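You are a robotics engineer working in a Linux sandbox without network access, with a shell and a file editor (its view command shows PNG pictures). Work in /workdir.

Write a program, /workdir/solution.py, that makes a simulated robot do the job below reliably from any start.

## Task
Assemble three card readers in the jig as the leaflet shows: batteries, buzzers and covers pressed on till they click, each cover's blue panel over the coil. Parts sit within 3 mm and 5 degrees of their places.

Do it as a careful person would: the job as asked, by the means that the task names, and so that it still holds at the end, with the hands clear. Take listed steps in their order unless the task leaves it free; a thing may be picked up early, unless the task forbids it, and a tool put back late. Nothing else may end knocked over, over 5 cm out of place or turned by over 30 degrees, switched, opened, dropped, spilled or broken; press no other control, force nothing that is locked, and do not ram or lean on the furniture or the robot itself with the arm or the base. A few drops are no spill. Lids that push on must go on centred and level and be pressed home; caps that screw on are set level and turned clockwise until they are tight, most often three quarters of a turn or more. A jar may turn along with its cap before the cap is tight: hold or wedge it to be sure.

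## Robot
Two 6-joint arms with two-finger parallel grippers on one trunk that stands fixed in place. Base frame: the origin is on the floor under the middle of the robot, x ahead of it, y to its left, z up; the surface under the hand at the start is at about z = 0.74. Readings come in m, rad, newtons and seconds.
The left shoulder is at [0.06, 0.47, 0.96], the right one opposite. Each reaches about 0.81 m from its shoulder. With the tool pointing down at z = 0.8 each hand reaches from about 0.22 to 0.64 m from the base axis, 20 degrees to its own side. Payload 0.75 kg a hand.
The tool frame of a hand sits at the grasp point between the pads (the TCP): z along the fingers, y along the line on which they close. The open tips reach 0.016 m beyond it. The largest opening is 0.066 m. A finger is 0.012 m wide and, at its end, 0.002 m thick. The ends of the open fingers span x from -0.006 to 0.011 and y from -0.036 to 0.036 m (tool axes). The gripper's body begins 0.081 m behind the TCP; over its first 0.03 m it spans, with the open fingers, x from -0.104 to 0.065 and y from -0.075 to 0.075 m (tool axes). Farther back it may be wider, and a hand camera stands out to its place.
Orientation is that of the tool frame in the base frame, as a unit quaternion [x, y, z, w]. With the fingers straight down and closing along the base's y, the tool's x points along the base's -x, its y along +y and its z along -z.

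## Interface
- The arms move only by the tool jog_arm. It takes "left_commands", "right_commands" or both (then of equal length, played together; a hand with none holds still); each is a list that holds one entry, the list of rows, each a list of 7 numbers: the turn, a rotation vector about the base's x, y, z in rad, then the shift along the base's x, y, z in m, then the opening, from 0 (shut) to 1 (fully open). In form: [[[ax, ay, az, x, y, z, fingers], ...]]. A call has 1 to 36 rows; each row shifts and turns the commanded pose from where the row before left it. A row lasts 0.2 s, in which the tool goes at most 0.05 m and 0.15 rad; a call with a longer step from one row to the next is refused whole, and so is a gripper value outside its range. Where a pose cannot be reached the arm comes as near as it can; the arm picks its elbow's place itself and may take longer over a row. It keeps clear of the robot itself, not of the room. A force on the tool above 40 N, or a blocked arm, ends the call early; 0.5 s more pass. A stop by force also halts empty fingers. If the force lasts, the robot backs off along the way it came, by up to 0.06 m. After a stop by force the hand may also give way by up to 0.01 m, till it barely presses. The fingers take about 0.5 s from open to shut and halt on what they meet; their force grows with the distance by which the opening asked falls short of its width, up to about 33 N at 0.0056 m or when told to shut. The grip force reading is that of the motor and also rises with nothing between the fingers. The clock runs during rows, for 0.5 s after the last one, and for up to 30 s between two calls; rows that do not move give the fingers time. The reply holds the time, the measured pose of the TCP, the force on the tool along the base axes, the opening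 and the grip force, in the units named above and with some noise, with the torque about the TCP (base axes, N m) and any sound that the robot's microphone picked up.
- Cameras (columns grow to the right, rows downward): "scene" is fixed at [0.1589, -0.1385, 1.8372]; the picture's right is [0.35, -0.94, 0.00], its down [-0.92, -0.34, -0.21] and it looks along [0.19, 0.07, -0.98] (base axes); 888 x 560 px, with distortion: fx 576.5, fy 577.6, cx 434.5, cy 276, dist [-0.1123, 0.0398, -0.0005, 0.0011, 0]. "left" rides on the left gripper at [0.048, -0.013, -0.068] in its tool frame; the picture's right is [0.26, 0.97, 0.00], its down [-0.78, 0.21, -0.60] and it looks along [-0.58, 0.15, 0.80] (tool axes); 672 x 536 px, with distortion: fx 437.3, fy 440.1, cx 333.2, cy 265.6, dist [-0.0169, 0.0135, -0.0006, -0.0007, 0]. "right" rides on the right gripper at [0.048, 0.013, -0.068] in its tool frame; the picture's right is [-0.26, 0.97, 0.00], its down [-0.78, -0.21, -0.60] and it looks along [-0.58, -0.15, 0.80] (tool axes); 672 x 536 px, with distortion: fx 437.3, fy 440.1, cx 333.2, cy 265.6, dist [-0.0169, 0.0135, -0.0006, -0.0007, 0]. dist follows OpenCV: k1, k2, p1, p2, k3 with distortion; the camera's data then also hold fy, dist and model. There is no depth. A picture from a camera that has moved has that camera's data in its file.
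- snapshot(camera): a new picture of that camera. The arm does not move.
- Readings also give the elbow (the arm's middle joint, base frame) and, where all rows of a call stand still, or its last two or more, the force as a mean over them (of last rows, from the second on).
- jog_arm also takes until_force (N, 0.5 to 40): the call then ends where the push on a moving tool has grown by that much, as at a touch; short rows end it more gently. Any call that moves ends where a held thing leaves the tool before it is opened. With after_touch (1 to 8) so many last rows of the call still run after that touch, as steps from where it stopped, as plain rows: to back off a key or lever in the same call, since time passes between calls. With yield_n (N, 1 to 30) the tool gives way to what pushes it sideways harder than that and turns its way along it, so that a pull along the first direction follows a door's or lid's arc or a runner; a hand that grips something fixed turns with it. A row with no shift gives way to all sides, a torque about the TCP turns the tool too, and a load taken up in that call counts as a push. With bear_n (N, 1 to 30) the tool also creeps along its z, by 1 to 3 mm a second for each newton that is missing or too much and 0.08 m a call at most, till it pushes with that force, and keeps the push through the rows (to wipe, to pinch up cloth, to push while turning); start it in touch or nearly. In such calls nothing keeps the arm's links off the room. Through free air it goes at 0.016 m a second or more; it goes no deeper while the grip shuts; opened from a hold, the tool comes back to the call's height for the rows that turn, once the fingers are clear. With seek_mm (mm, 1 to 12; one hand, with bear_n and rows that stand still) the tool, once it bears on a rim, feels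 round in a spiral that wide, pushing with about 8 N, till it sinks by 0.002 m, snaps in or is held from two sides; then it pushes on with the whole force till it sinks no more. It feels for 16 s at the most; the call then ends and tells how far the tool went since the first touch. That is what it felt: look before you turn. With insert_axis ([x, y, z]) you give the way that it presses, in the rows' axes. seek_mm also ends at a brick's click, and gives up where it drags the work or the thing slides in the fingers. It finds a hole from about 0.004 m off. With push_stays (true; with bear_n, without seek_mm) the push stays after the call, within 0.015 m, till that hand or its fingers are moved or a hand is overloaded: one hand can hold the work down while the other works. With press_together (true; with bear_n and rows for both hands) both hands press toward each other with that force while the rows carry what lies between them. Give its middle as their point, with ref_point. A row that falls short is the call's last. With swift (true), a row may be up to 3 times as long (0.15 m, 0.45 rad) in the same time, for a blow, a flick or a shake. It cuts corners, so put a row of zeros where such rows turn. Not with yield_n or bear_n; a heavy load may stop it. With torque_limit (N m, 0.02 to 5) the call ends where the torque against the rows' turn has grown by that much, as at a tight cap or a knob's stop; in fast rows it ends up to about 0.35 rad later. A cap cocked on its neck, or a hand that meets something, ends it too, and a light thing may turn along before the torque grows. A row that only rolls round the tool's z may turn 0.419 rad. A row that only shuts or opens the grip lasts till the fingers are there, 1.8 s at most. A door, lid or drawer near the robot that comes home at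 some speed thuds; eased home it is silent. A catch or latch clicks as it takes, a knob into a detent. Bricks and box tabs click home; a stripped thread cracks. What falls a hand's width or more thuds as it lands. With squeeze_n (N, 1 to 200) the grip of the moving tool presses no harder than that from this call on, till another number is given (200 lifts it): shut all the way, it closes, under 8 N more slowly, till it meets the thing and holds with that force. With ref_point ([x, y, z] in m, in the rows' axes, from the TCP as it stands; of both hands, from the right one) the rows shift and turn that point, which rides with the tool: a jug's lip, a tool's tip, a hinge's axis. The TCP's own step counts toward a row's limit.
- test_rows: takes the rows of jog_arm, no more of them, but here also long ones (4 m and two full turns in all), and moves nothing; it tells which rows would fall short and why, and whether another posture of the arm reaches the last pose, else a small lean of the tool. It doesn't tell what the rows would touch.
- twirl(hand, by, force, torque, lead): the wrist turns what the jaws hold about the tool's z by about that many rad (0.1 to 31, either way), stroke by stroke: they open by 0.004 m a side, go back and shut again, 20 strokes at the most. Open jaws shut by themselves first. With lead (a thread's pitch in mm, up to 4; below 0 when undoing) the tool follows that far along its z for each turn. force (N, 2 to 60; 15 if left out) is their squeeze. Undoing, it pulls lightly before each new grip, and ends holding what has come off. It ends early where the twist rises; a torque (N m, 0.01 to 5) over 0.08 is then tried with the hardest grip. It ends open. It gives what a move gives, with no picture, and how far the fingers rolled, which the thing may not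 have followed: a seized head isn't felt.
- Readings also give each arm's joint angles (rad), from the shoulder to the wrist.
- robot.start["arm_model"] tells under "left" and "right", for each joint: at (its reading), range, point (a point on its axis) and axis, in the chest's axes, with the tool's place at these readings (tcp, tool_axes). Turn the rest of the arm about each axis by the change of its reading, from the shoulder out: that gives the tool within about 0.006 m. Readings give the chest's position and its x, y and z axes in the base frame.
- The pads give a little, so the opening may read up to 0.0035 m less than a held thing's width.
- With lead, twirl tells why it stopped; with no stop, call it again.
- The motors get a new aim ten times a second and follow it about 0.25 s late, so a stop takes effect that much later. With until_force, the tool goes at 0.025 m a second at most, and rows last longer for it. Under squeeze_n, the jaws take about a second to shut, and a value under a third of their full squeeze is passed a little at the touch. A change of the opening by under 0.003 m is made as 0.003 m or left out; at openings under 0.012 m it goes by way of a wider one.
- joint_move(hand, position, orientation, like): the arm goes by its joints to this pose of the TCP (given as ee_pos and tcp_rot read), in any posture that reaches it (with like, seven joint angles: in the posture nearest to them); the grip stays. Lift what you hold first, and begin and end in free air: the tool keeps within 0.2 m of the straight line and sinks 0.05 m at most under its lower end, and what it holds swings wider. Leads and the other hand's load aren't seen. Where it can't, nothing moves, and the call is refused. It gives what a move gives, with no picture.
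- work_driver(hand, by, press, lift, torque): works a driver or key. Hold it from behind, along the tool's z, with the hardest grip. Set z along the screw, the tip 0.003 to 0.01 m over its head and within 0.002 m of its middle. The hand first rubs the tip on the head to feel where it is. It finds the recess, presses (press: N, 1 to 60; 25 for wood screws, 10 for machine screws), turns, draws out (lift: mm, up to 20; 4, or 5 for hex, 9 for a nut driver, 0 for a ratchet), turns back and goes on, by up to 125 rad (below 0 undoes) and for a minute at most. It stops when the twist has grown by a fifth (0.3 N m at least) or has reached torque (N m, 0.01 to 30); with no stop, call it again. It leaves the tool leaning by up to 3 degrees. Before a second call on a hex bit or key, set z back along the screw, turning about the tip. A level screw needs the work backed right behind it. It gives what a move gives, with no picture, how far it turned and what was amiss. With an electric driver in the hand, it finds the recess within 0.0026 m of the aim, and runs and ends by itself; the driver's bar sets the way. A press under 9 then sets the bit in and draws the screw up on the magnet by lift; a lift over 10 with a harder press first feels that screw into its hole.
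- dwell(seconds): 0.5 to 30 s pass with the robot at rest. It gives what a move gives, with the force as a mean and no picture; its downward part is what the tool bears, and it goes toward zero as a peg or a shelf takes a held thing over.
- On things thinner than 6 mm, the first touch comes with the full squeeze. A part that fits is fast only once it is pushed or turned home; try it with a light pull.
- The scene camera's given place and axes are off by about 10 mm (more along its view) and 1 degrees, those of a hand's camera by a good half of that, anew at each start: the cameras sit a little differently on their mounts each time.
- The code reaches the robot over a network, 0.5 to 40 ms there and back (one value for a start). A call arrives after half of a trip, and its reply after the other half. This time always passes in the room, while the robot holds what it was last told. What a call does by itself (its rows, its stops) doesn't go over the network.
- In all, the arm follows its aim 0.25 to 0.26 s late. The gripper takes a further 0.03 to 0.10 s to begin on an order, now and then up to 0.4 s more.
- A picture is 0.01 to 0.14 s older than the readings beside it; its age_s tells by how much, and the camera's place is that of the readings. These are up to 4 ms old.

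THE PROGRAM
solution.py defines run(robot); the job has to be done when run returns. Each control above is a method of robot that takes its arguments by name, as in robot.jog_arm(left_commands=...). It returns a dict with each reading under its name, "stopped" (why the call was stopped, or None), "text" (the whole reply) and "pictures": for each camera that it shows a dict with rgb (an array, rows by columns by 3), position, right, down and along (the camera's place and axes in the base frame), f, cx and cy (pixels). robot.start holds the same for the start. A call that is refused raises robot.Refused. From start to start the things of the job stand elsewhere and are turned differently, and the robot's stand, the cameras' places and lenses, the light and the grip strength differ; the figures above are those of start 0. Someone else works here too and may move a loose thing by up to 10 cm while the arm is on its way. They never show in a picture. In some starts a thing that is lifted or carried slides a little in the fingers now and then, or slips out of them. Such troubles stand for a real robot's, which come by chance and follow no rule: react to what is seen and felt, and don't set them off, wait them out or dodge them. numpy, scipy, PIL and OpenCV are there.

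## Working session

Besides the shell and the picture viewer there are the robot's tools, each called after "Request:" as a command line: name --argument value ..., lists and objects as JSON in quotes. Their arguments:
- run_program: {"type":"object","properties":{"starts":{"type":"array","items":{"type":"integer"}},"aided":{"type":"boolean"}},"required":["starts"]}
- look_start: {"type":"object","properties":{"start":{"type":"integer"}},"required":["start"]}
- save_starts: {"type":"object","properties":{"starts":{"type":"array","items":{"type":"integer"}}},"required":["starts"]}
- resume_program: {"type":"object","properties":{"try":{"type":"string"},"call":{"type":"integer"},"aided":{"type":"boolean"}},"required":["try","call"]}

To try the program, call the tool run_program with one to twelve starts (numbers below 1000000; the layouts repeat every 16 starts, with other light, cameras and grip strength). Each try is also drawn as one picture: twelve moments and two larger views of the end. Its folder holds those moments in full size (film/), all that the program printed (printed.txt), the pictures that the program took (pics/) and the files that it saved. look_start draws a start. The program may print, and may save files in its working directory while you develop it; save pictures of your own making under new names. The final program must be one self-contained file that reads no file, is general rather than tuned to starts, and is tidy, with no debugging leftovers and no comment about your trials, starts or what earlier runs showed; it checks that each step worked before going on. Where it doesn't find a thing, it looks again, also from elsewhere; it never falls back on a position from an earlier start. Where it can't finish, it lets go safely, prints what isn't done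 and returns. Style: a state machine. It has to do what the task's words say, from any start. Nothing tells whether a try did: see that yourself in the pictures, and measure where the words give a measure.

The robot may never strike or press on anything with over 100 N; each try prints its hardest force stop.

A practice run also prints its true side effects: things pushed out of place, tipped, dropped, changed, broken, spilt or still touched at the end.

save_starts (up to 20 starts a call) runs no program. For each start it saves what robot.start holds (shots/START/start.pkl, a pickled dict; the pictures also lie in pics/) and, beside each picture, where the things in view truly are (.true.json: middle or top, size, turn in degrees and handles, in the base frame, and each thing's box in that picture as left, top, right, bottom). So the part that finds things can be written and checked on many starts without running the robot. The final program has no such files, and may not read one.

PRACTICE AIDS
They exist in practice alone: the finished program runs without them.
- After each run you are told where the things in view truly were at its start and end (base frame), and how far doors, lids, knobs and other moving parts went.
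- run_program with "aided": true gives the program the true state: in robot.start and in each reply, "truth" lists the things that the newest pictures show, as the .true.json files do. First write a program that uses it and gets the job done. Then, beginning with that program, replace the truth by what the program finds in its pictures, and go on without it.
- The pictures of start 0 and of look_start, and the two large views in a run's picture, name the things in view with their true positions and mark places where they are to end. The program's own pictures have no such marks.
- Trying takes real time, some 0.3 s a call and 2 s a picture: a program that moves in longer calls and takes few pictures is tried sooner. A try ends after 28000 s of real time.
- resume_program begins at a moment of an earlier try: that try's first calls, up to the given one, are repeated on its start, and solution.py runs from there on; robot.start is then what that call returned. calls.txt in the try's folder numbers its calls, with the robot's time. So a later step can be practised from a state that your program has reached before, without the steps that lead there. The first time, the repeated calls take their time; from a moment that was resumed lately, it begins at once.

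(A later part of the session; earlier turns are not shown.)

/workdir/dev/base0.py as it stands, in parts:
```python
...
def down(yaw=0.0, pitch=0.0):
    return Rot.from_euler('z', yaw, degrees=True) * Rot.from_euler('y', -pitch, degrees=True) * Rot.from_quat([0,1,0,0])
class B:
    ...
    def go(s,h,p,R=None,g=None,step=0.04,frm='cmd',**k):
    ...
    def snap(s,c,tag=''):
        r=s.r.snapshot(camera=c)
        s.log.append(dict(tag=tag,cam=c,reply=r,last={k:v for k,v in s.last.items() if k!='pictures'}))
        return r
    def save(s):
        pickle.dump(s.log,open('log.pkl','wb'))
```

View /workdir/runs/002_start0/film.png

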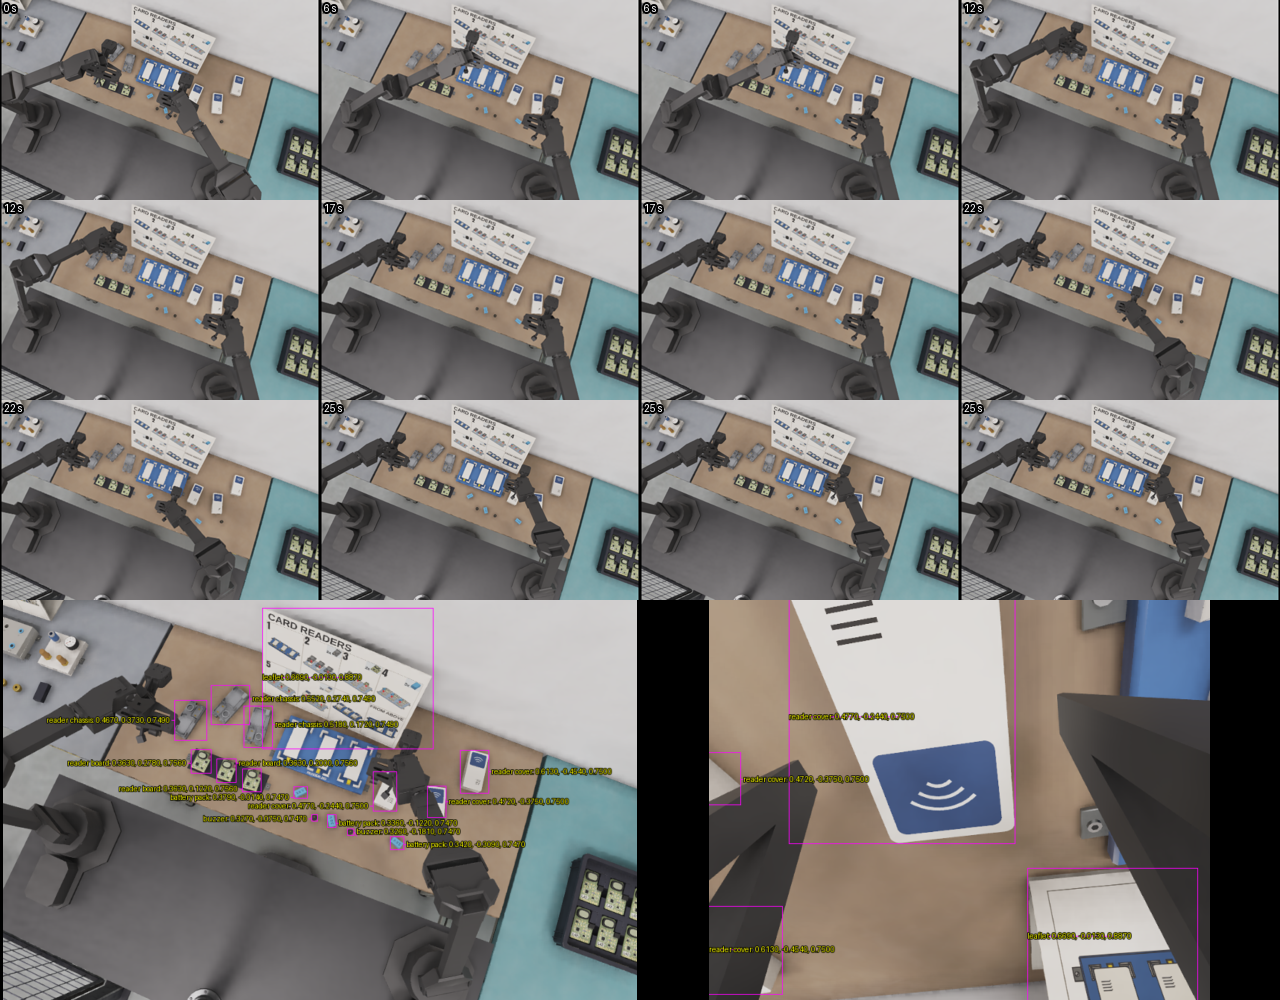

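```bash
cd /workdir; ls runs/002_start0/pics | head -60 | tr '\n' ' '; python3 -c "
import pickle,cv2,numpy as np
L=pickle.load(open('runs/002_start0/log.pkl','rb'))
for i,e in enumerate(L):
    print(i,e['tag'],end=' | ')
print()
print(L[2]['last']['text']); print([k for k in L[2]['last']])
ims=[L[i]['reply']['pictures'][L[i]['cam']]['rgb'][::-1,::-1,::-1] for i in (1,2)]
cv2.imwrite('v/a.png',cv2.resize(np.hstack(ims),None,fx=1.4,fy=1.4,interpolation=cv2.INTER_CUBIC))
ims=[L[i]['reply']['pictures'][L[i]['cam']]['rgb'][::-1,::-1,::-1] for i in (12,13,15,16)]
cv2.imwrite('v/b.png',np.vstack([np.hstack(ims[:2]),np.hstack(ims[2:])]))
"
```

```text
000_left.json 000_left.png 000_right.json 000_right.png 000_scene.json 000_scene.png 001_left.json 001_left.png 006_left.json 006_left.png 009_left.json 009_left.png 011_left.json 011_left.png 013_left.json 013_left.png 015_left.json 015_left.png 017_left.json 017_left.png 020_left.json 020_left.png 022_left.json 022_left.png 024_left.json 024_left.png 026_left.json 026_left.png 028_left.json 028_left.png 032_left.json 032_left.png 035_left.json 035_left.png 037_right.json 037_right.png 040_right.json 040_right.png 042_right.json 042_right.png 044_right.json 044_right.png 045_scene.json 045_scene.png 0 open | 1 leaf | 2 leaf | 3 leaf | 4 leaf | 5 leaf | 6 jig | 7 jig | 8 ch | 9 ch | 10 bd | 11 bd | 12 half | 13 shut | 14 bat | 15 bat | 16 cov | 17 cov | 18  | 
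t: 6.0
left_ee_pos: [0.498, 0.0206, 0.9772]
left_tcp_rot: [0.005, 0.977, 0.0, 0.214]
left_force: [-3.8, 4.8, 0.4]
left_torque: [-0.18, -0.03, -0.07]
left_gripper_width: 0.066
left_grip_force: 0.0
left_joint angles: [0.902, 1.016, 0.0, 0.246, -0.332, 1.599, 0.834]
left_elbow: [0.2379, 0.245, 1.0682]
left hand out of reach, approached as far as the arm can: row 3 (row 3: the arm is stretched; short by 0.033 m and 0.0 rad)
right_ee_pos: [0.3006, -0.3497, 1.0014]
right_tcp_rot: [-0.001, 1.0, 0.003, -0.002]
right_force: [5.5, 3.2, 2.0]
right_torque: [-0.04, 0.12, 0.0]
right_gripper_width: 0.066
right_grip_force: 0.1
right_joint angles: [0.461, -0.272, 0.0, 2.058, 0.007, 1.36, 0.456]
right_elbow: [0.0389, -0.4801, 1.2651]
left joints allow a turn about the tool's z of: [3.84, -2.094]
chest position: [-0.0, 0.0001, 0.9601]
chest axes: [[1.0, 0.0, 0.0], [0.0, 1.0, 0.0], [0.0, 0.0, 1.0]]
['stopped', 'text', 't', 'left_ee_pos', 'left_tcp_rot', 'left_force', 'left_torque', 'left_gripper_width', 'left_grip_force', 'left_joint angles', 'left_elbow', 'left hand out of reach, approached as far as the arm can', 'right_ee_pos', 'right_tcp_rot', 'right_force', 'right_torque', 'right_gripper_width', 'right_grip_force', 'right_joint angles', 'right_elbow', "left joints allow a turn about the tool's z of", 'chest position', 'chest axes', 'truth']
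```

View /workdir/v/a.png

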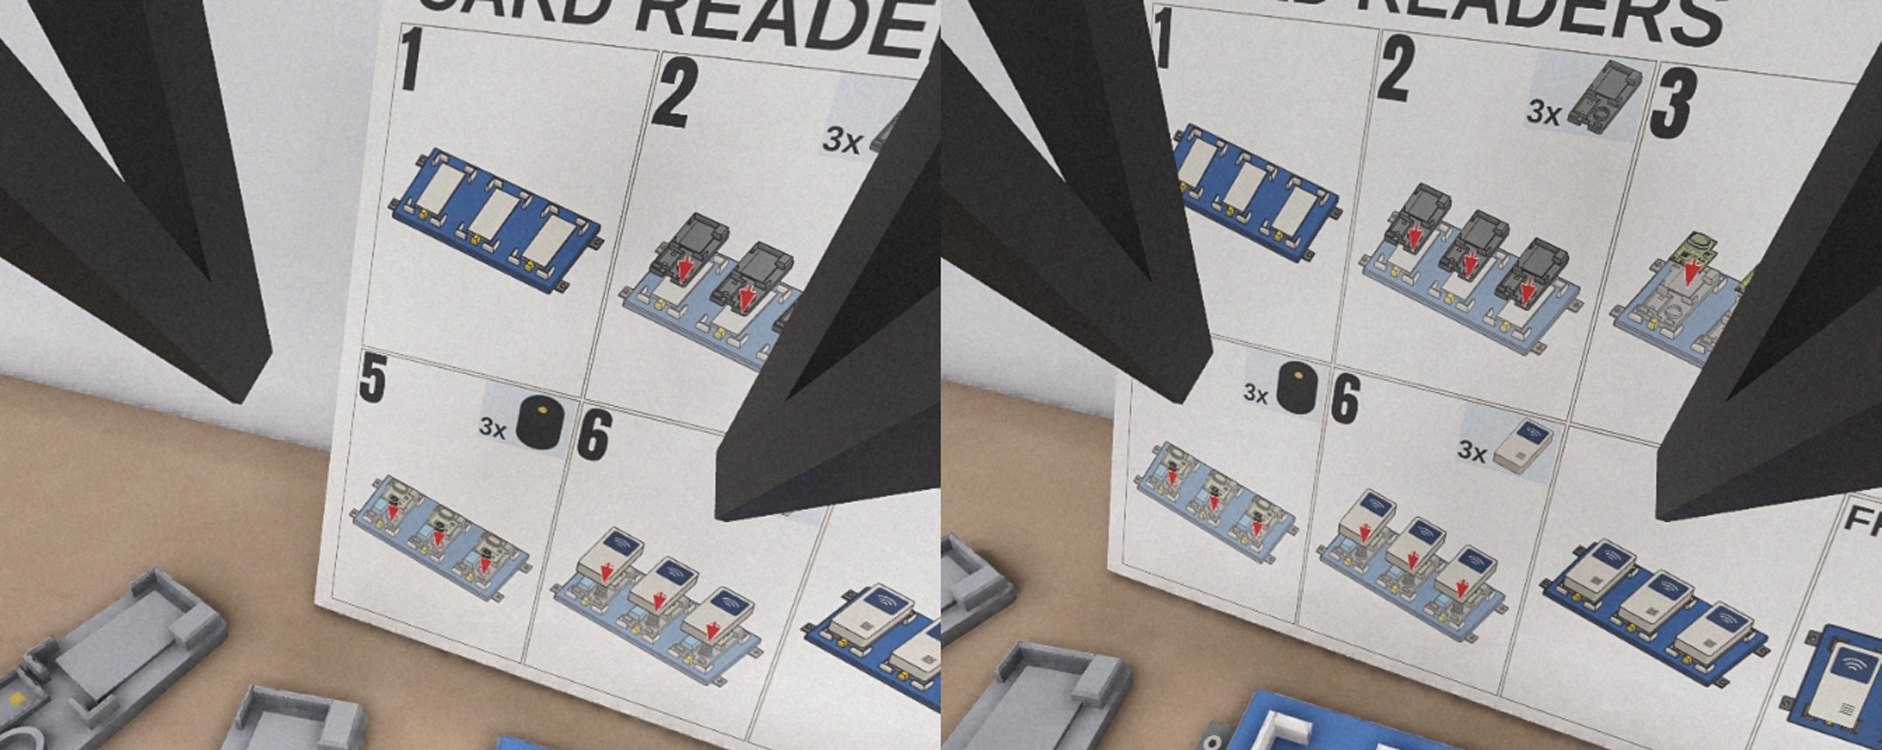

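View /workdir/v/b.png

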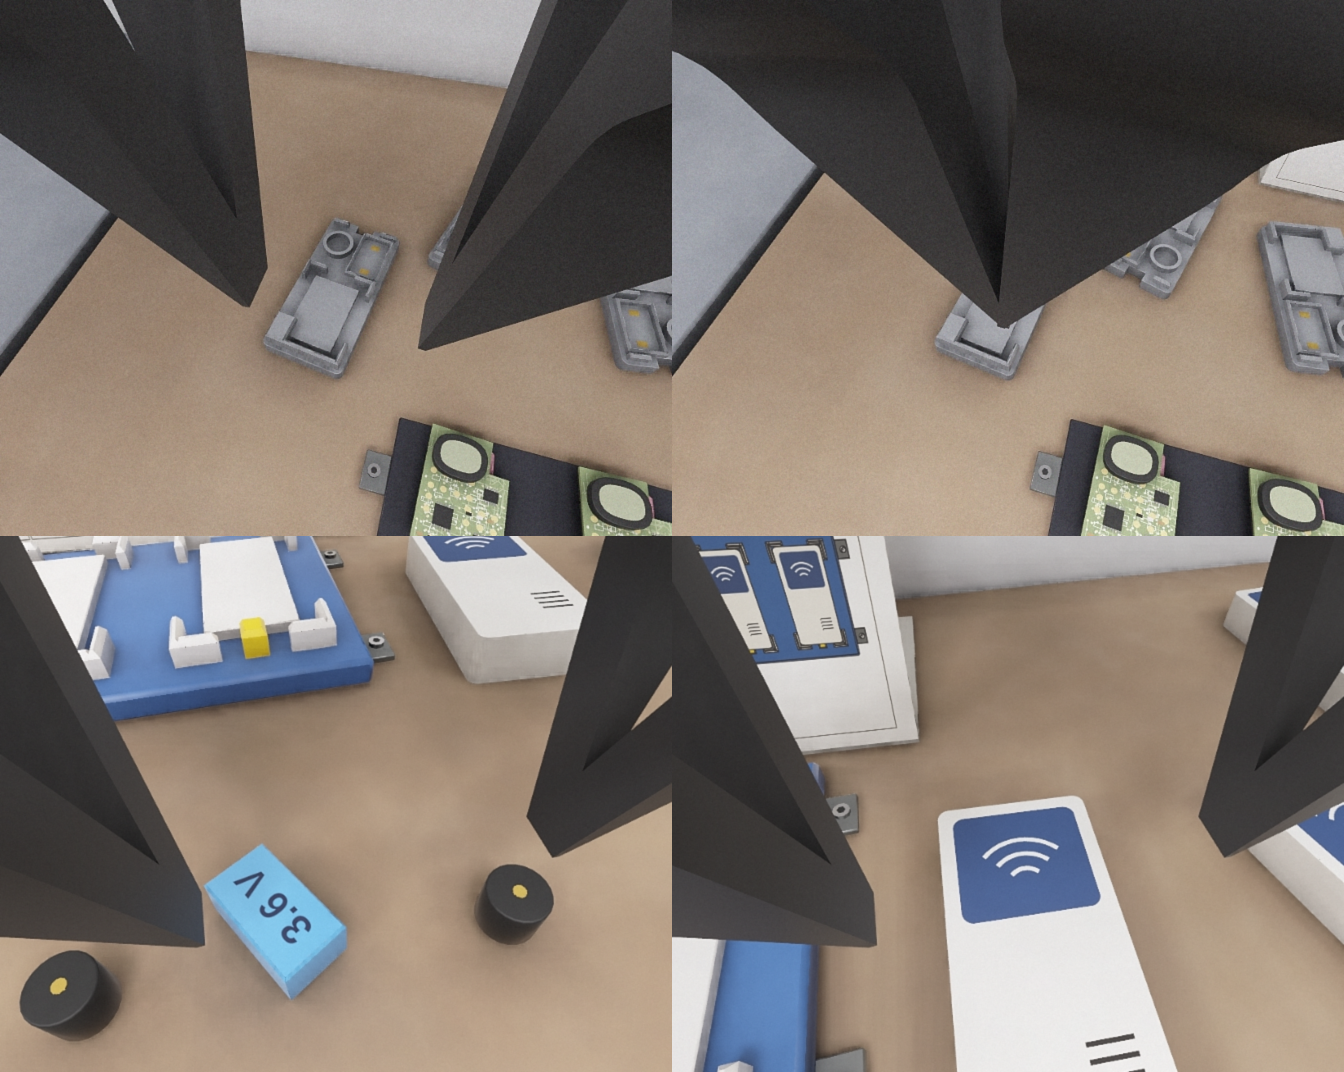

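```bash
cd /workdir; cat > dev/kin0.py <<'EOF'
import numpy as np
from scipy.spatial.transform import Rotation as Rot
def rx(a): c,s=np.cos(a),np.sin(a); return np.array([[1,0,0],[0,c,-s],[0,s,c]])
def ry(a): c,s=np.cos(a),np.sin(a); return np.array([[c,0,s],[0,1,0],[-s,0,c]])
def rz(a): c,s=np.cos(a),np.sin(a); return np.array([[c,-s,0],[s,c,0],[0,0,1]])
class Arm:
    def __init__(s,m,chest):
        k=[0,1,3,4,5,6]
        s.at=np.array(m['at'])[k]; s.pt=np.array(m['point'])[k]+chest; s.ax=np.array(m['axis'])[k]; s.ax/=np.linalg.norm(s.ax,axis=1)[:,None]
        s.rng=np.array(m['range'])[k]
        s.tcp=np.array(m['tcp'])+chest; s.R=Rot.from_matrix(np.array(m['tool_axes']).T).as_matrix()
    def fk(s,q):
        R=np.eye(3); t=np.zeros(3); P=[];A=[]
        for i in range(6):
            P.append(R@s.pt[i]+t); A.append(R@s.ax[i])
            Ri=Rot.from_rotvec(s.ax[i]*(q[i]-s.at[i])).as_matrix()
            t=t+R@(s.pt[i]-Ri@s.pt[i]); R=R@Ri
        return R@s.tcp+t, R@s.R, np.array(P), np.array(A)
EOF
python3 -c "
import sys; sys.path.insert(0,'dev')
from kin0 import *
import pickle
np.set_printoptions(precision=4,suppress=True)
for st in (0,5):
  s=pickle.load(open(f'shots/{st}/start.pkl','rb'))
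  for h in ('left','right'):
    a=Arm(s['arm_model'][h],np.array([0,0,0.96]))
    p,R,P,A=a.fk(np.zeros(6)); print(h,p,'\n',R,'\n',np.hstack([P,A]))
s=pickle.load(open(f'shots/0/start.pkl','rb'))
L=pickle.load(open('runs/002_start0/log.pkl','rb'))
for e in L[1:18:2]:
    h=e['cam']; a=Arm(s['arm_model'][h],np.array([0,0,0.96])); l=e['last']
    q=np.array(l[h+'_joint angles'])[[0,1,3,4,5,6]]
    p,R,P,A=a.fk(q); Rm=Rot.from_quat(l[h+'_tcp_rot']).as_matrix()
    pic=e['reply']['pictures'][h]
    print(h,(p-l[h+'_ee_pos'])*1e3, np.degrees(Rot.from_matrix(R@Rm.T).as_rotvec()), Rm.T@(pic['position']-l[h+'_ee_pos']), Rm.T@pic['along'], Rm.T@pic['right'])
"
```

```text
left [0.1194 0.4699 1.7597] 
 [[ 1.      0.0007 -0.0009]
 [-0.0007  1.     -0.0001]
 [ 0.0009  0.0001  1.    ]] 
 [[ 0.06    0.47    0.912   0.      0.     -1.    ]
 [ 0.06    0.47    0.96    0.      1.      0.    ]
 [ 0.1196  0.47    1.26    0.      1.     -0.    ]
 [ 0.1196  0.47    1.46    0.0001 -0.     -1.    ]
 [ 0.1196  0.47    1.5599 -0.0001  1.      0.    ]
 [ 0.1195  0.47    1.6647  0.0001  0.     -1.    ]]
right [ 0.1196 -0.4701  1.7597] 
 [[ 1.     -0.0007 -0.0006]
 [ 0.0007  1.      0.0001]
 [ 0.0006 -0.0001  1.    ]] 
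 [[ 0.06   -0.47    0.9119  0.      0.      1.    ]
 [ 0.06   -0.47    0.96    0.0001  1.      0.    ]
 [ 0.1196 -0.47    1.26    0.0001  1.      0.    ]
 [ 0.1196 -0.47    1.4599  0.0001  0.      1.    ]
 [ 0.1196 -0.47    1.56    0.      1.     -0.    ]
 [ 0.1196 -0.47    1.6647  0.0002  0.      1.    ]]
left [0.1194 0.47   1.7597] 
 [[ 1.      0.0008 -0.0009]
 [-0.0008  1.     -0.    ]
 [ 0.0009  0.      1.    ]] 
 [[ 0.06    0.47    0.912   0.      0.     -1.    ]
 [ 0.06    0.47    0.96   -0.0001  1.      0.    ]
 [ 0.1196  0.47    1.26   -0.0001  1.     -0.    ]
 [ 0.1196  0.47    1.46    0.      0.     -1.    ]
 [ 0.1196  0.47    1.56   -0.0001  1.      0.0001]
 [ 0.1196  0.4699  1.6647  0.0001 -0.     -1.    ]]
right [ 0.1195 -0.4701  1.7597] 
 [[ 1.     -0.0008 -0.0007]
 [ 0.0008  1.     -0.    ]
 [ 0.0007  0.      1.    ]] 
 [[ 0.06   -0.47    0.912   0.      0.      1.    ]
 [ 0.06   -0.47    0.96    0.0001  1.      0.    ]
 [ 0.1196 -0.47    1.26    0.0001  1.     -0.    ]
 [ 0.1196 -0.4701  1.46    0.      0.      1.    ]
 [ 0.1196 -0.47    1.56    0.0001  1.      0.    ]
 [ 0.1196 -0.47    1.6648  0.0001 -0.      1.    ]]
left [ 0.3177 -0.0518  0.0792] [ 0.0835 -0.1143 -0.1139] [ 0.0473 -0.0128 -0.067 ] [-0.5775  0.1514  0.8022] [0.2551 0.9669 0.001 ]
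left [-0.0863  0.0506  0.4377] [-0.0698  0.0128  0.0211] [ 0.0473 -0.0127 -0.0673] [-0.5755  0.1521  0.8036] [0.2579 0.9662 0.0017]
left [ 0.0939 -0.462   0.1932] [-0.0863 -0.0494  0.02  ] [ 0.0473 -0.013  -0.0675] [-0.5767  0.1514  0.8028] [0.2568 0.9664 0.0022]
left [0.5225 0.3204 0.3834] [ 0.0232 -0.0873  0.0886] [ 0.0471 -0.0132 -0.0675] [-0.5763  0.1517  0.8031] [0.2563 0.9665 0.0013]
left [ 0.4343 -0.1137  0.2944] [-0.095  -0.0019  0.0151] [ 0.047  -0.013  -0.0673] [-0.5752  0.151   0.804 ] [0.2564 0.9666 0.0019]
left [0.0748 0.0556 0.1632] [-0.0369 -0.1854  0.0173] [ 0.0473 -0.0127 -0.0671] [-0.5777  0.1511  0.8021] [0.2559 0.9667 0.0023]
left [-0.2011  0.1102 -0.3071] [ 0.0731 -0.0047 -0.0146] [ 0.0472 -0.0129 -0.0675] [-0.5771  0.1519  0.8025] [0.2555 0.9668 0.0007]
right [ 0.2589 -0.1826  0.2233] [ 0.0616 -0.0348  0.0277] [ 0.0474  0.0127 -0.0689] [-0.5762 -0.1534  0.8028] [-0.2561  0.9666  0.0009]
right [0.3812 0.3204 0.5641] [ 0.0996 -0.0508  0.1232] [ 0.0469  0.0128 -0.0686] [-0.5761 -0.1522  0.803 ] [-0.2545  0.9671  0.0006]
```

```bash
cd /workdir; python3 -c "
import sys; sys.path.insert(0,'dev')
from kin0 import *
import pickle,cv2
np.set_printoptions(precision=4,suppress=True,linewidth=200)
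ims=[]
for st in range(16):
  s=pickle.load(open(f'shots/{st}/start.pkl','rb'))
  for h in ('left','right'):
    R=Rot.from_quat(s[h+'_tcp_rot']).as_matrix(); pic=s['pictures'][h]
    if st<7: print(st,h[0],R.T@(pic['position']-s[h+'_ee_pos']), R.T@pic['along'], R.T@pic['right'],pic['f'],pic['fy'],pic['cx'],pic['cy'],pic['dist'])
    if st in (1,2,3,4,5,6): ims.append(cv2.resize(pic['rgb'][::-1,::-1,::-1],None,fx=.65,fy=.65,interpolation=cv2.INTER_AREA))
cv2.imwrite('v/a.png',np.vstack([np.hstack(ims[i:i+4]) for i in (0,4,8)]))
"
```

```text
0 l [ 0.0474 -0.0129 -0.0674] [-0.5762  0.1529  0.8029] [0.257  0.9664 0.0004] 437.3 440.1 333.2 265.6 [-0.0169  0.0135 -0.0006 -0.0007  0.    ]
0 r [ 0.047   0.0127 -0.0687] [-0.5753 -0.154   0.8033] [-0.2565  0.9666  0.0015] 437.3 440.1 333.2 265.6 [-0.0169  0.0135 -0.0006 -0.0007  0.    ]
1 l [ 0.048  -0.0129 -0.0676] [-0.5761  0.1537  0.8027] [ 0.2555  0.9668 -0.0017] 437.3 440.1 333.2 265.6 [-0.0169  0.0135 -0.0006 -0.0007  0.    ]
1 r [ 0.0476  0.0123 -0.0688] [-0.5773 -0.1533  0.802 ] [-0.2565  0.9666  0.0001] 437.3 440.1 333.2 265.6 [-0.0169  0.0135 -0.0006 -0.0007  0.    ]
2 l [ 0.0475 -0.0128 -0.0677] [-0.5768  0.1527  0.8024] [ 0.2549  0.9669 -0.0007] 437.3 440.1 333.2 265.6 [-0.0169  0.0135 -0.0006 -0.0007  0.    ]
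2 r [ 0.0473  0.0127 -0.0686] [-0.5766 -0.1532  0.8026] [-0.2584  0.9661 -0.0012] 437.3 440.1 333.2 265.6 [-0.0169  0.0135 -0.0006 -0.0007  0.    ]
3 l [ 0.047  -0.0124 -0.0674] [-0.5765  0.1514  0.803 ] [0.2551 0.9669 0.0009] 437.3 440.1 333.2 265.6 [-0.0169  0.0135 -0.0006 -0.0007  0.    ]
3 r [ 0.0474  0.0131 -0.0688] [-0.5765 -0.1538  0.8025] [-0.2572  0.9664  0.0004] 437.3 440.1 333.2 265.6 [-0.0169  0.0135 -0.0006 -0.0007  0.    ]
4 l [ 0.0471 -0.0128 -0.0674] [-0.577   0.156   0.8017] [ 0.2574  0.9664 -0.0028] 437.3 440.1 333.2 265.6 [-0.0169  0.0135 -0.0006 -0.0007  0.    ]
4 r [ 0.0473  0.0127 -0.0687] [-0.5772 -0.152   0.8023] [-0.2566  0.9665 -0.0015] 437.3 440.1 333.2 265.6 [-0.0169  0.0135 -0.0006 -0.0007  0.    ]
5 l [ 0.0471 -0.0131 -0.0676] [-0.5765  0.1521  0.8027] [ 0.2551  0.9668 -0.0001] 437.3 440.1 333.2 265.6 [-0.0169  0.0135 -0.0006 -0.0007  0.    ]
5 r [ 0.0471  0.0128 -0.0688] [-0.5759 -0.1558  0.8026] [-0.2589  0.9659  0.0018] 437.3 440.1 333.2 265.6 [-0.0169  0.0135 -0.0006 -0.0007  0.    ]
6 l [ 0.0476 -0.0123 -0.0676] [-0.5755  0.1516  0.8037] [0.2553 0.9668 0.0004] 437.3 440.1 333.2 265.6 [-0.0169  0.0135 -0.0006 -0.0007  0.    ]
6 r [ 0.048   0.0124 -0.0685] [-0.5758 -0.1543  0.8028] [-0.2579  0.9661  0.0008] 437.3 440.1 333.2 265.6 [-0.0169  0.0135 -0.0006 -0.0007  0.    ]
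```

View /workdir/v/a.png

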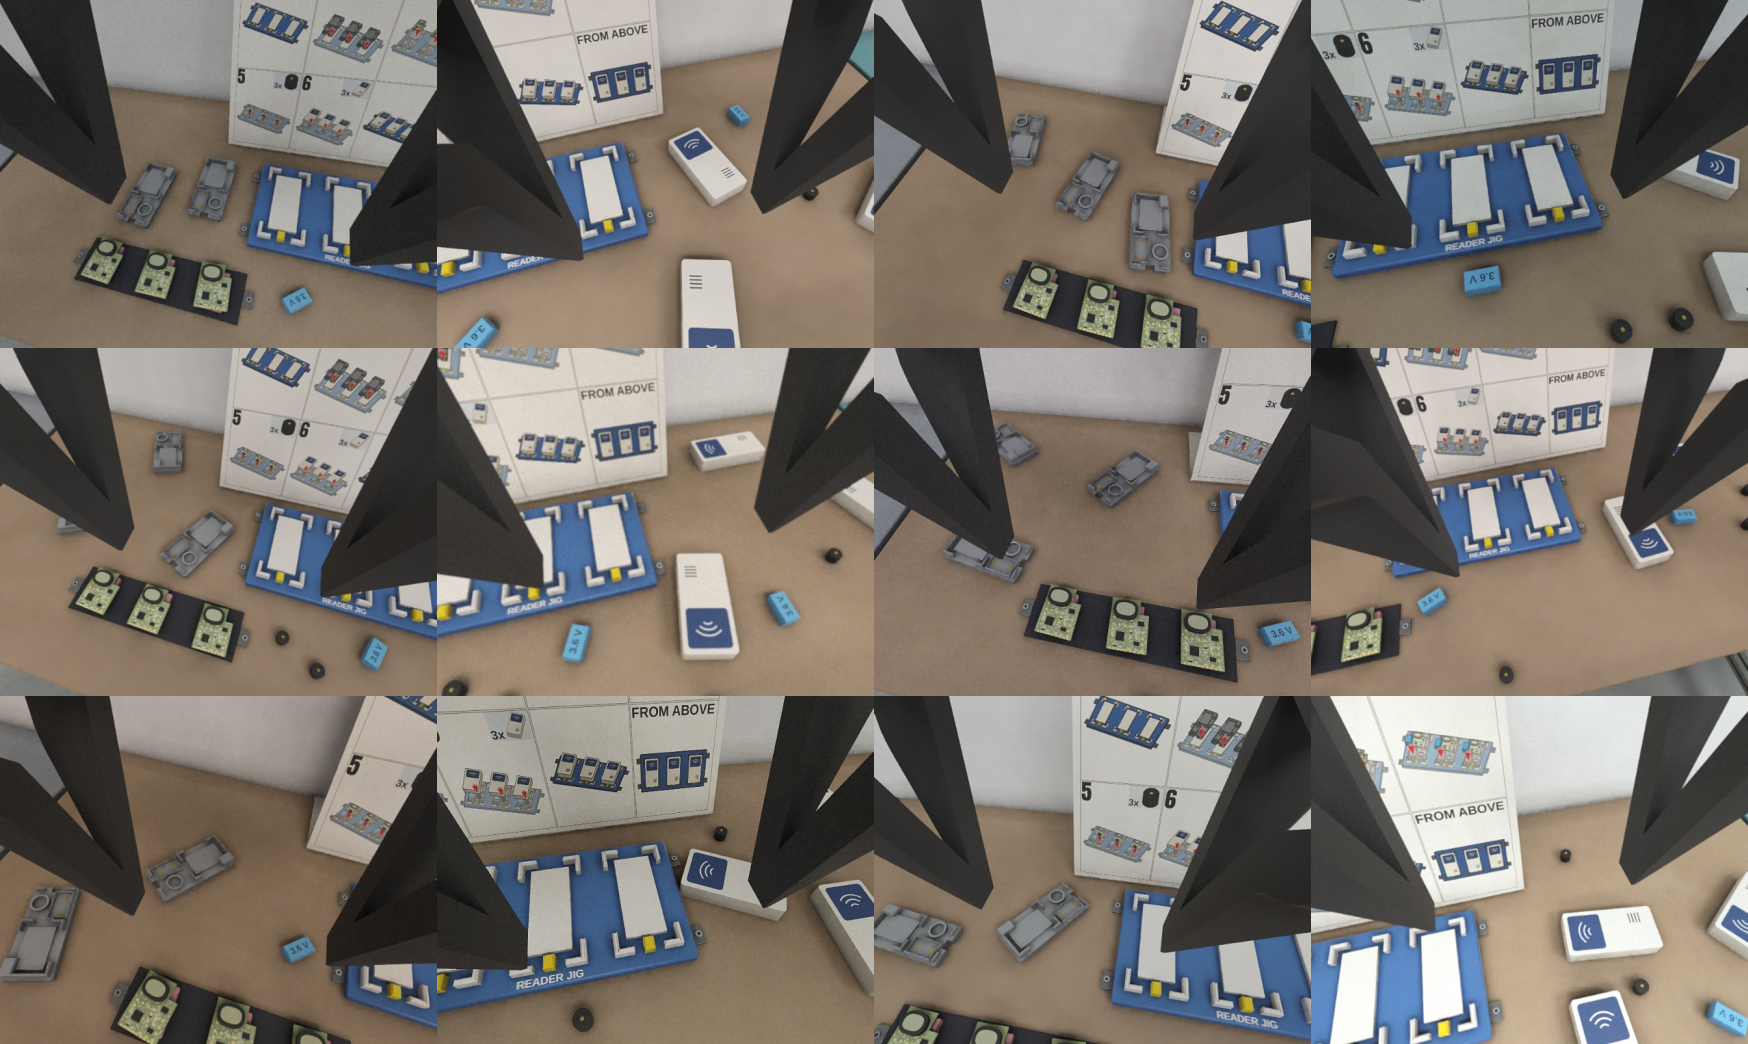

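```bash
cd /workdir; cat >> dev/base0.py <<'EOF'
CAM={'left':(np.array([0.0473,-0.0128,-0.0675]),np.array([-0.5763,0.1525,0.8028])),'right':(np.array([0.0473,0.0127,-0.0687]),np.array([-0.5763,-0.1535,0.8027]))}
SH={'left':np.array([0.06,0.47,0.96]),'right':np.array([0.06,-0.47,0.96])}
def stretch(h,p,R): return np.linalg.norm(p-0.1997*R.apply([0,0,1])-SH[h])
def view(b,h,tgt,yaw,pitch,dist,tag,roll=0,off=(0,0)):
    R=down(yaw,pitch)*Rot.from_euler('x',roll,degrees=True); c,a=CAM[h]
    p=np.array(tgt)-dist*R.apply(a)-R.apply(c)
    if stretch(h,p,R)>0.597 or p[2]<0.79:
        print('skip',tag,yaw,pitch,p,stretch(h,p,R)); return
    b.go(h,p,R); b.snap(h,tag)
EOF
cat > dev/e2.py <<'EOF'
def run(robot):
    b=B(robot)
    b.go('right',[0.30,-0.35,1.0],down())
    ch=[0.467,0.373,0.75]
    for yaw,pitch,d in [(0,0,.16),(0,-33,.16),(0,-33,.22),(50,0,.17),(90,-10,.17),(90,-33,.17),(120,0,.17),(-45,0,.17),(-90,-10,.17),(-110,0,.17),(0,20,.19)]:
        view(b,'left',ch,yaw,pitch,d,'chassis')
    bd=[0.363,0.2,0.755]
    for yaw,pitch,d in [(0,0,.15),(0,-33,.15),(0,-33,.25),(70,0,.15),(-80,0,.15),(-80,22,.19),(0,22,.19)]:
        view(b,'left',bd,yaw,pitch,d,'board')
    b.go('left',[0.35,0.3,0.95],down())
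    jg=[0.50,-0.10,0.755]
    for yaw,pitch,d in [(0,0,.26),(0,0,.16),(0,20,.19),(45,0,.17),(70,0,.17),(70,-20,.17),(70,15,.19),(-30,10,.17),(30,-15,.2)]:
        view(b,'right',jg,yaw,pitch,d,'jig')
    cv=[0.472,-0.375,0.755]
    for yaw,pitch,d in [(0,0,.17),(0,-33,.18),(90,0,.18),(90,20,.2),(-60,0,.18)]:
        view(b,'right',cv,yaw,pitch,d,'cover')
    for yaw,pitch,d in [(0,0,.15),(0,-33,.15),(80,15,.17)]:
        view(b,'right',[0.342,-0.309,0.75],yaw,pitch,d,'bat')
    for yaw,pitch,d in [(0,0,.15),(0,-33,.15),(0,20,.18)]:
        view(b,'right',[0.385,-0.43,0.75],yaw,pitch,d,'buz')
    b.go('right',[0.40,-0.2,0.93],down(20,10))
    for y,z in [(-0.13,0.98),(-0.06,0.98),(-0.13,0.88)]:
        b.go('right',[0.55,y,z],down(10,35)); b.snap('right','leaf')
    b.go('right',[0.30,-0.40,0.80],down(90,0))
    for g in (1,0.8,0.6,0.4,0.25,0.0):
        b.go('right',[0.25,-0.50,0.82],g=g); b.go('right',[0.25,-0.50,0.82]); b.snap('right','fing')
    b.save()
EOF
cat dev/base0.py dev/e2.py > solution.py
```

```text
(no output)
```

Request:
run_program --starts '[0]'

```text
start 0: the program ran to its end; ended at 99 s after 102 calls; force stops 0; side effects: none; picture: runs/003_start0/film.png
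truly, at the start (base frame, m): reader chassis middle [0.518, 0.172, 0.749], turned -83.0 degrees; reader board middle [0.363, 0.278, 0.756], turned -93.0 degrees; reader chassis middle [0.552, 0.274, 0.749], turned -108.0 degrees; reader board middle [0.363, 0.2, 0.756], turned -88.0 degrees; reader chassis middle [0.467, 0.373, 0.749], turned 82.0 degrees; reader board middle [0.363, 0.122, 0.756], turned -86.0 degrees; battery pack middle [0.336, -0.122, 0.747], turned -59.0 degrees; buzzer middle [0.326, -0.181, 0.747], turned 144.0 degrees; reader cover middle [0.477, -0.244, 0.75], turned -94.0 degrees; battery pack middle [0.342, -0.309, 0.747], turned -17.0 degrees; buzzer middle [0.327, -0.075, 0.747], turned -95.0 degrees; reader cover middle [0.472, -0.375, 0.75], turned -76.0 degrees; battery pack middle [0.379, -0.014, 0.747], turned -133.0 degrees; buzzer middle [0.385, -0.43, 0.747], turned -81.0 degrees; reader cover middle [0.613, -0.454, 0.75], turned -86.0 degrees; leaflet middle [0.669, -0.013, 0.887], turned -94.0 degrees
truly, at the end (base frame, m): reader chassis middle [0.518, 0.172, 0.749], turned -83.0 degrees; reader board middle [0.363, 0.278, 0.756], turned -93.0 degrees; reader chassis middle [0.552, 0.274, 0.749], turned -108.0 degrees; reader board middle [0.363, 0.2, 0.756], turned -88.0 degrees; reader chassis middle [0.556, 0.408, 0.749], turned 84.0 degrees; reader board middle [0.363, 0.122, 0.756], turned -86.0 degrees; battery pack middle [0.336, -0.122, 0.747], turned -59.0 degrees; buzzer middle [0.326, -0.181, 0.747], turned 144.0 degrees; reader cover middle [0.477, -0.244, 0.75], turned -94.0 degrees; battery pack middle [0.342, -0.309, 0.747], turned -17.0 degrees; buzzer middle [0.327, -0.075, 0.747], turned -95.0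 degrees; reader cover middle [0.472, -0.375, 0.75], turned -76.0 degrees; battery pack middle [0.379, -0.014, 0.747], turned -133.0 degrees; buzzer middle [0.385, -0.43, 0.747], turned -81.0 degrees; reader cover middle [0.613, -0.454, 0.75], turned -86.0 degrees; untested board middle [0.306, -0.846, 0.777], turned -90.0 degrees
.3459 -0.4197  0.8017] err mm [-5.2  1.9  5.7] deg [ 0.69 -0.23  0.23] F [-5.3, -0.4, 0.9] w 0.066 stop None [] t 76.7
go right [ 0.3803 -0.4197  0.8147] err mm [-4.1  1.9  5.3] deg [ 0.48 -0.23 -0.38] F [-6.6, -1.7, 1.2] w 0.066 stop None [] t 78.2
go right [ 0.306  -0.4151  0.8019] err mm [-0.5  0.1  5.7] deg [ 0.82  0.3  -0.67] F [4.5, 1.0, -2.5] w 0.066 stop None [] t 80.2
go right [ 0.4  -0.2   0.93] err mm [-1.6 -0.7  1.3] deg [ 0.21  0.14 -0.22] F [-4.7, -4.1, -0.9] w 0.066 stop None [] t 82.2
go right [ 0.55 -0.13  0.98] err mm [-3.5 -3.1 -1.1] deg [-0.02  0.89  0.13] F [-6.8, -5.4, -1.5] w 0.066 stop None [] t 83.7
go right [ 0.55 -0.06  0.98] err mm [-3.5  1.8 -3.2] deg [-0.09  0.52  0.82] F [-8.8, -10.5, -2.6] w 0.066 stop None [] t 84.6
go right [ 0.55 -0.13  0.88] err mm [ -4.1  -0.4 -14.7] deg [-0.82  1.33  0.24] F [9.7, 8.9, -3.7] w 0.066 stop None [] t 86.0
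go right [ 0.3 -0.4  0.8] err mm [-0.5  2.2  4.2] deg [ 0.65  1.62 -0.16] F [5.1, 1.8, -4.8] w 0.066 stop None [] t 88.7
go right [ 0.25 -0.5   0.82] err mm [0.4 3.2 3.9] deg [ 0.65  1.3  -0.16] F [4.8, -0.8, -3.0] w 0.066 stop None [] t 89.8
go right [ 0.25 -0.5   0.82] err mm [-0.8  3.2  4.1] deg [ 0.81  1.46 -0.16] F [4.6, -0.4, -2.7] w 0.066 stop None [] t 90.5
go right [ 0.25 -0.5   0.82] err mm [-1.5  3.   3.8] deg [ 0.65  1.62 -0.16] F [5.6, -1.5, -2.9] w 0.053 stop None [] t 91.5
go right [ 0.25 -0.5   0.82] err mm [-1.6  3.   3.7] deg [ 0.65  1.62 -0.16] F [4.9, -0.6, -2.6] w 0.053 stop None [] t 92.2
go right [ 0.25 -0.5   0.82] err mm [-1.8  2.7  3.7] deg [ 0.49  1.62 -0.16] F [4.1, -1.1, -1.8] w 0.04 stop None [] t 93.2
go right [ 0.25 -0.5   0.82] err mm [-1.8  2.7  3.7] deg [ 0.49  1.62 -0.16] F [1.6, -1.5, -1.3] w 0.04 stop None [] t 93.9
go right [ 0.25 -0.5   0.82] err mm [-1.8  2.8  3.6] deg [ 0.81  1.46 -0.16] F [2.8, -1.2, -2.0] w 0.026 stop None [] t 94.8
go right [ 0.25 -0.5   0.82] err mm [-1.9  2.8  3.6] deg [ 0.73  1.54 -0.16] F [3.1, -1.2, -2.4] w 0.026 stop None [] t 95.5
go right [ 0.25 -0.5   0.82] err mm [-2.   2.5  3.6] deg [ 0.65  1.46 -0.32] F [3.5, -1.1, -1.9] w 0.0169 stop None [] t 96.5
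go right [ 0.25 -0.5   0.82] err mm [-2.1  2.2  3.5] deg [ 0.65  1.46 -0.32] F [2.7, -1.1, -1.3] w 0.0169 stop None [] t 97.2
go right [ 0.25 -0.5   0.82] err mm [-2.7  2.9  3.7] deg [ 0.81  1.78 -0.16] F [5.4, -0.1, -2.8] w 0.0 stop None [] t 98.2
go right [ 0.25 -0.5   0.82] err mm [-2.7  2.9  3.7] deg [ 0.81  1.78 -0.16] F [4.3, -0.8, -3.6] w 0.0 stop None [] t 98.9
```

```bash
cd /workdir; grep skip runs/003_start0/printed.txt; cat > dev/mont.py <<'EOF'
import pickle,cv2,numpy as np,sys
def mont(L,idx,out,cols=3,f=1.0):
    ims=[]
    for i in idx:
        im=np.ascontiguousarray(L[i]['reply']['pictures'][L[i]['cam']]['rgb'][::-1,::-1,::-1])
        if f!=1: im=cv2.resize(im,None,fx=f,fy=f,interpolation=cv2.INTER_AREA if f<1 else cv2.INTER_CUBIC)
        cv2.putText(im,str(i),(5,25),0,0.8,(0,255,0),2); ims.append(im)
    while len(ims)%cols: ims.append(ims[0]*0)
    cv2.imwrite(out,np.vstack([np.hstack(ims[i:i+cols]) for i in range(0,len(ims),cols)]))
EOF
python3 -c "
import sys; sys.path.insert(0,'dev')
from mont import *
L=pickle.load(open('runs/003_start0/log.pkl','rb'))
print([(i,e['tag']) for i,e in enumerate(L)])
mont(L,range(0,12),'v/a.png',4,0.7)
"
```

```text
skip jig 70 -20 [ 0.47905377 -0.11838494  0.83600313] 0.6104673614650662
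[(0, 'chassis'), (1, 'chassis'), (2, 'chassis'), (3, 'chassis'), (4, 'chassis'), (5, 'chassis'), (6, 'chassis'), (7, 'chassis'), (8, 'chassis'), (9, 'chassis'), (10, 'chassis'), (11, 'board'), (12, 'board'), (13, 'board'), (14, 'board'), (15, 'board'), (16, 'board'), (17, 'board'), (18, 'jig'), (19, 'jig'), (20, 'jig'), (21, 'jig'), (22, 'jig'), (23, 'jig'), (24, 'jig'), (25, 'jig'), (26, 'cover'), (27, 'cover'), (28, 'cover'), (29, 'cover'), (30, 'cover'), (31, 'bat'), (32, 'bat'), (33, 'bat'), (34, 'buz'), (35, 'buz'), (36, 'buz'), (37, 'leaf'), (38, 'leaf'), (39, 'leaf'), (40, 'fing'), (41, 'fing'), (42, 'fing'), (43, 'fing'), (44, 'fing'), (45, 'fing')]
```

View /workdir/v/a.png

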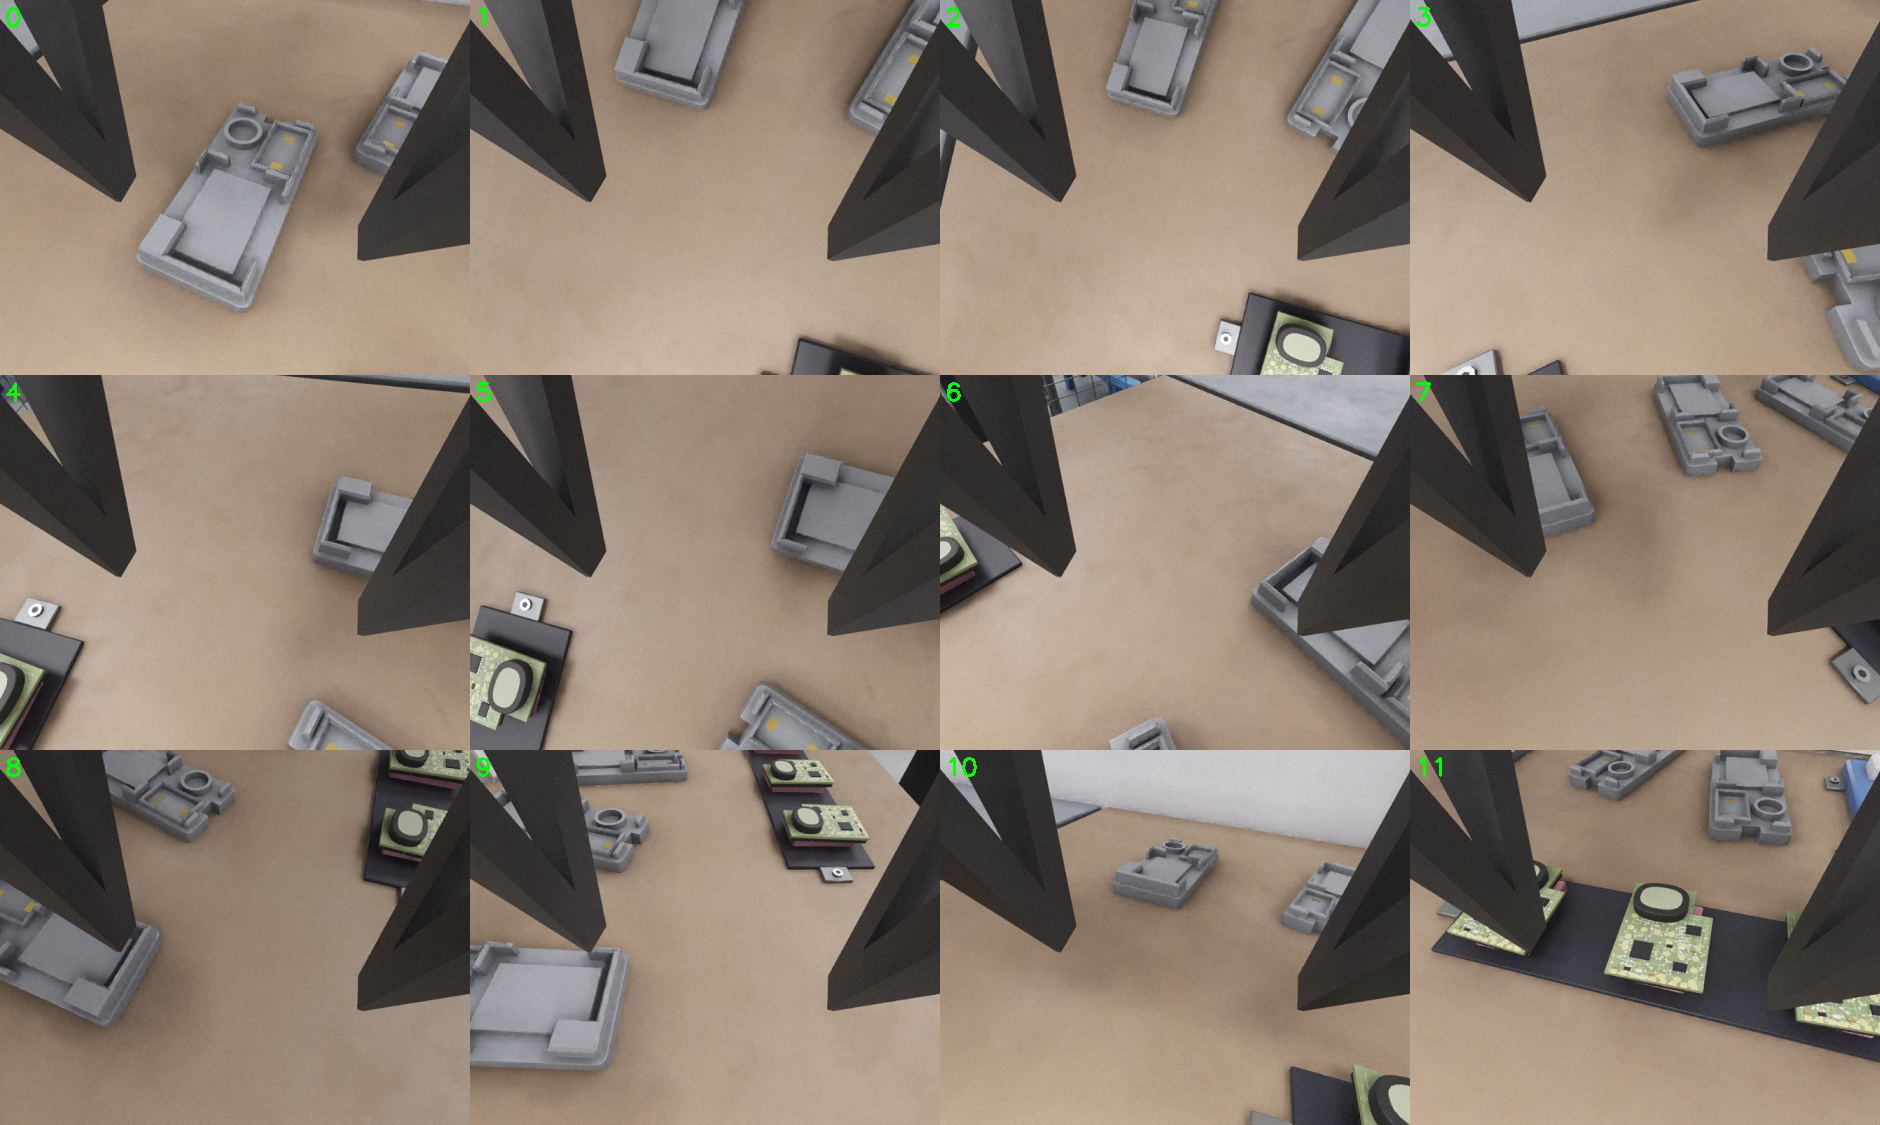

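```bash
cd /workdir; python3 -c "
import sys; sys.path.insert(0,'dev')
from mont import *
L=pickle.load(open('runs/003_start0/log.pkl','rb'))
mont(L,[12,14,16,18,19,21,23,27,29,32,36,38],'v/a.png',4,0.72)
"
```

```text
(no output)
```

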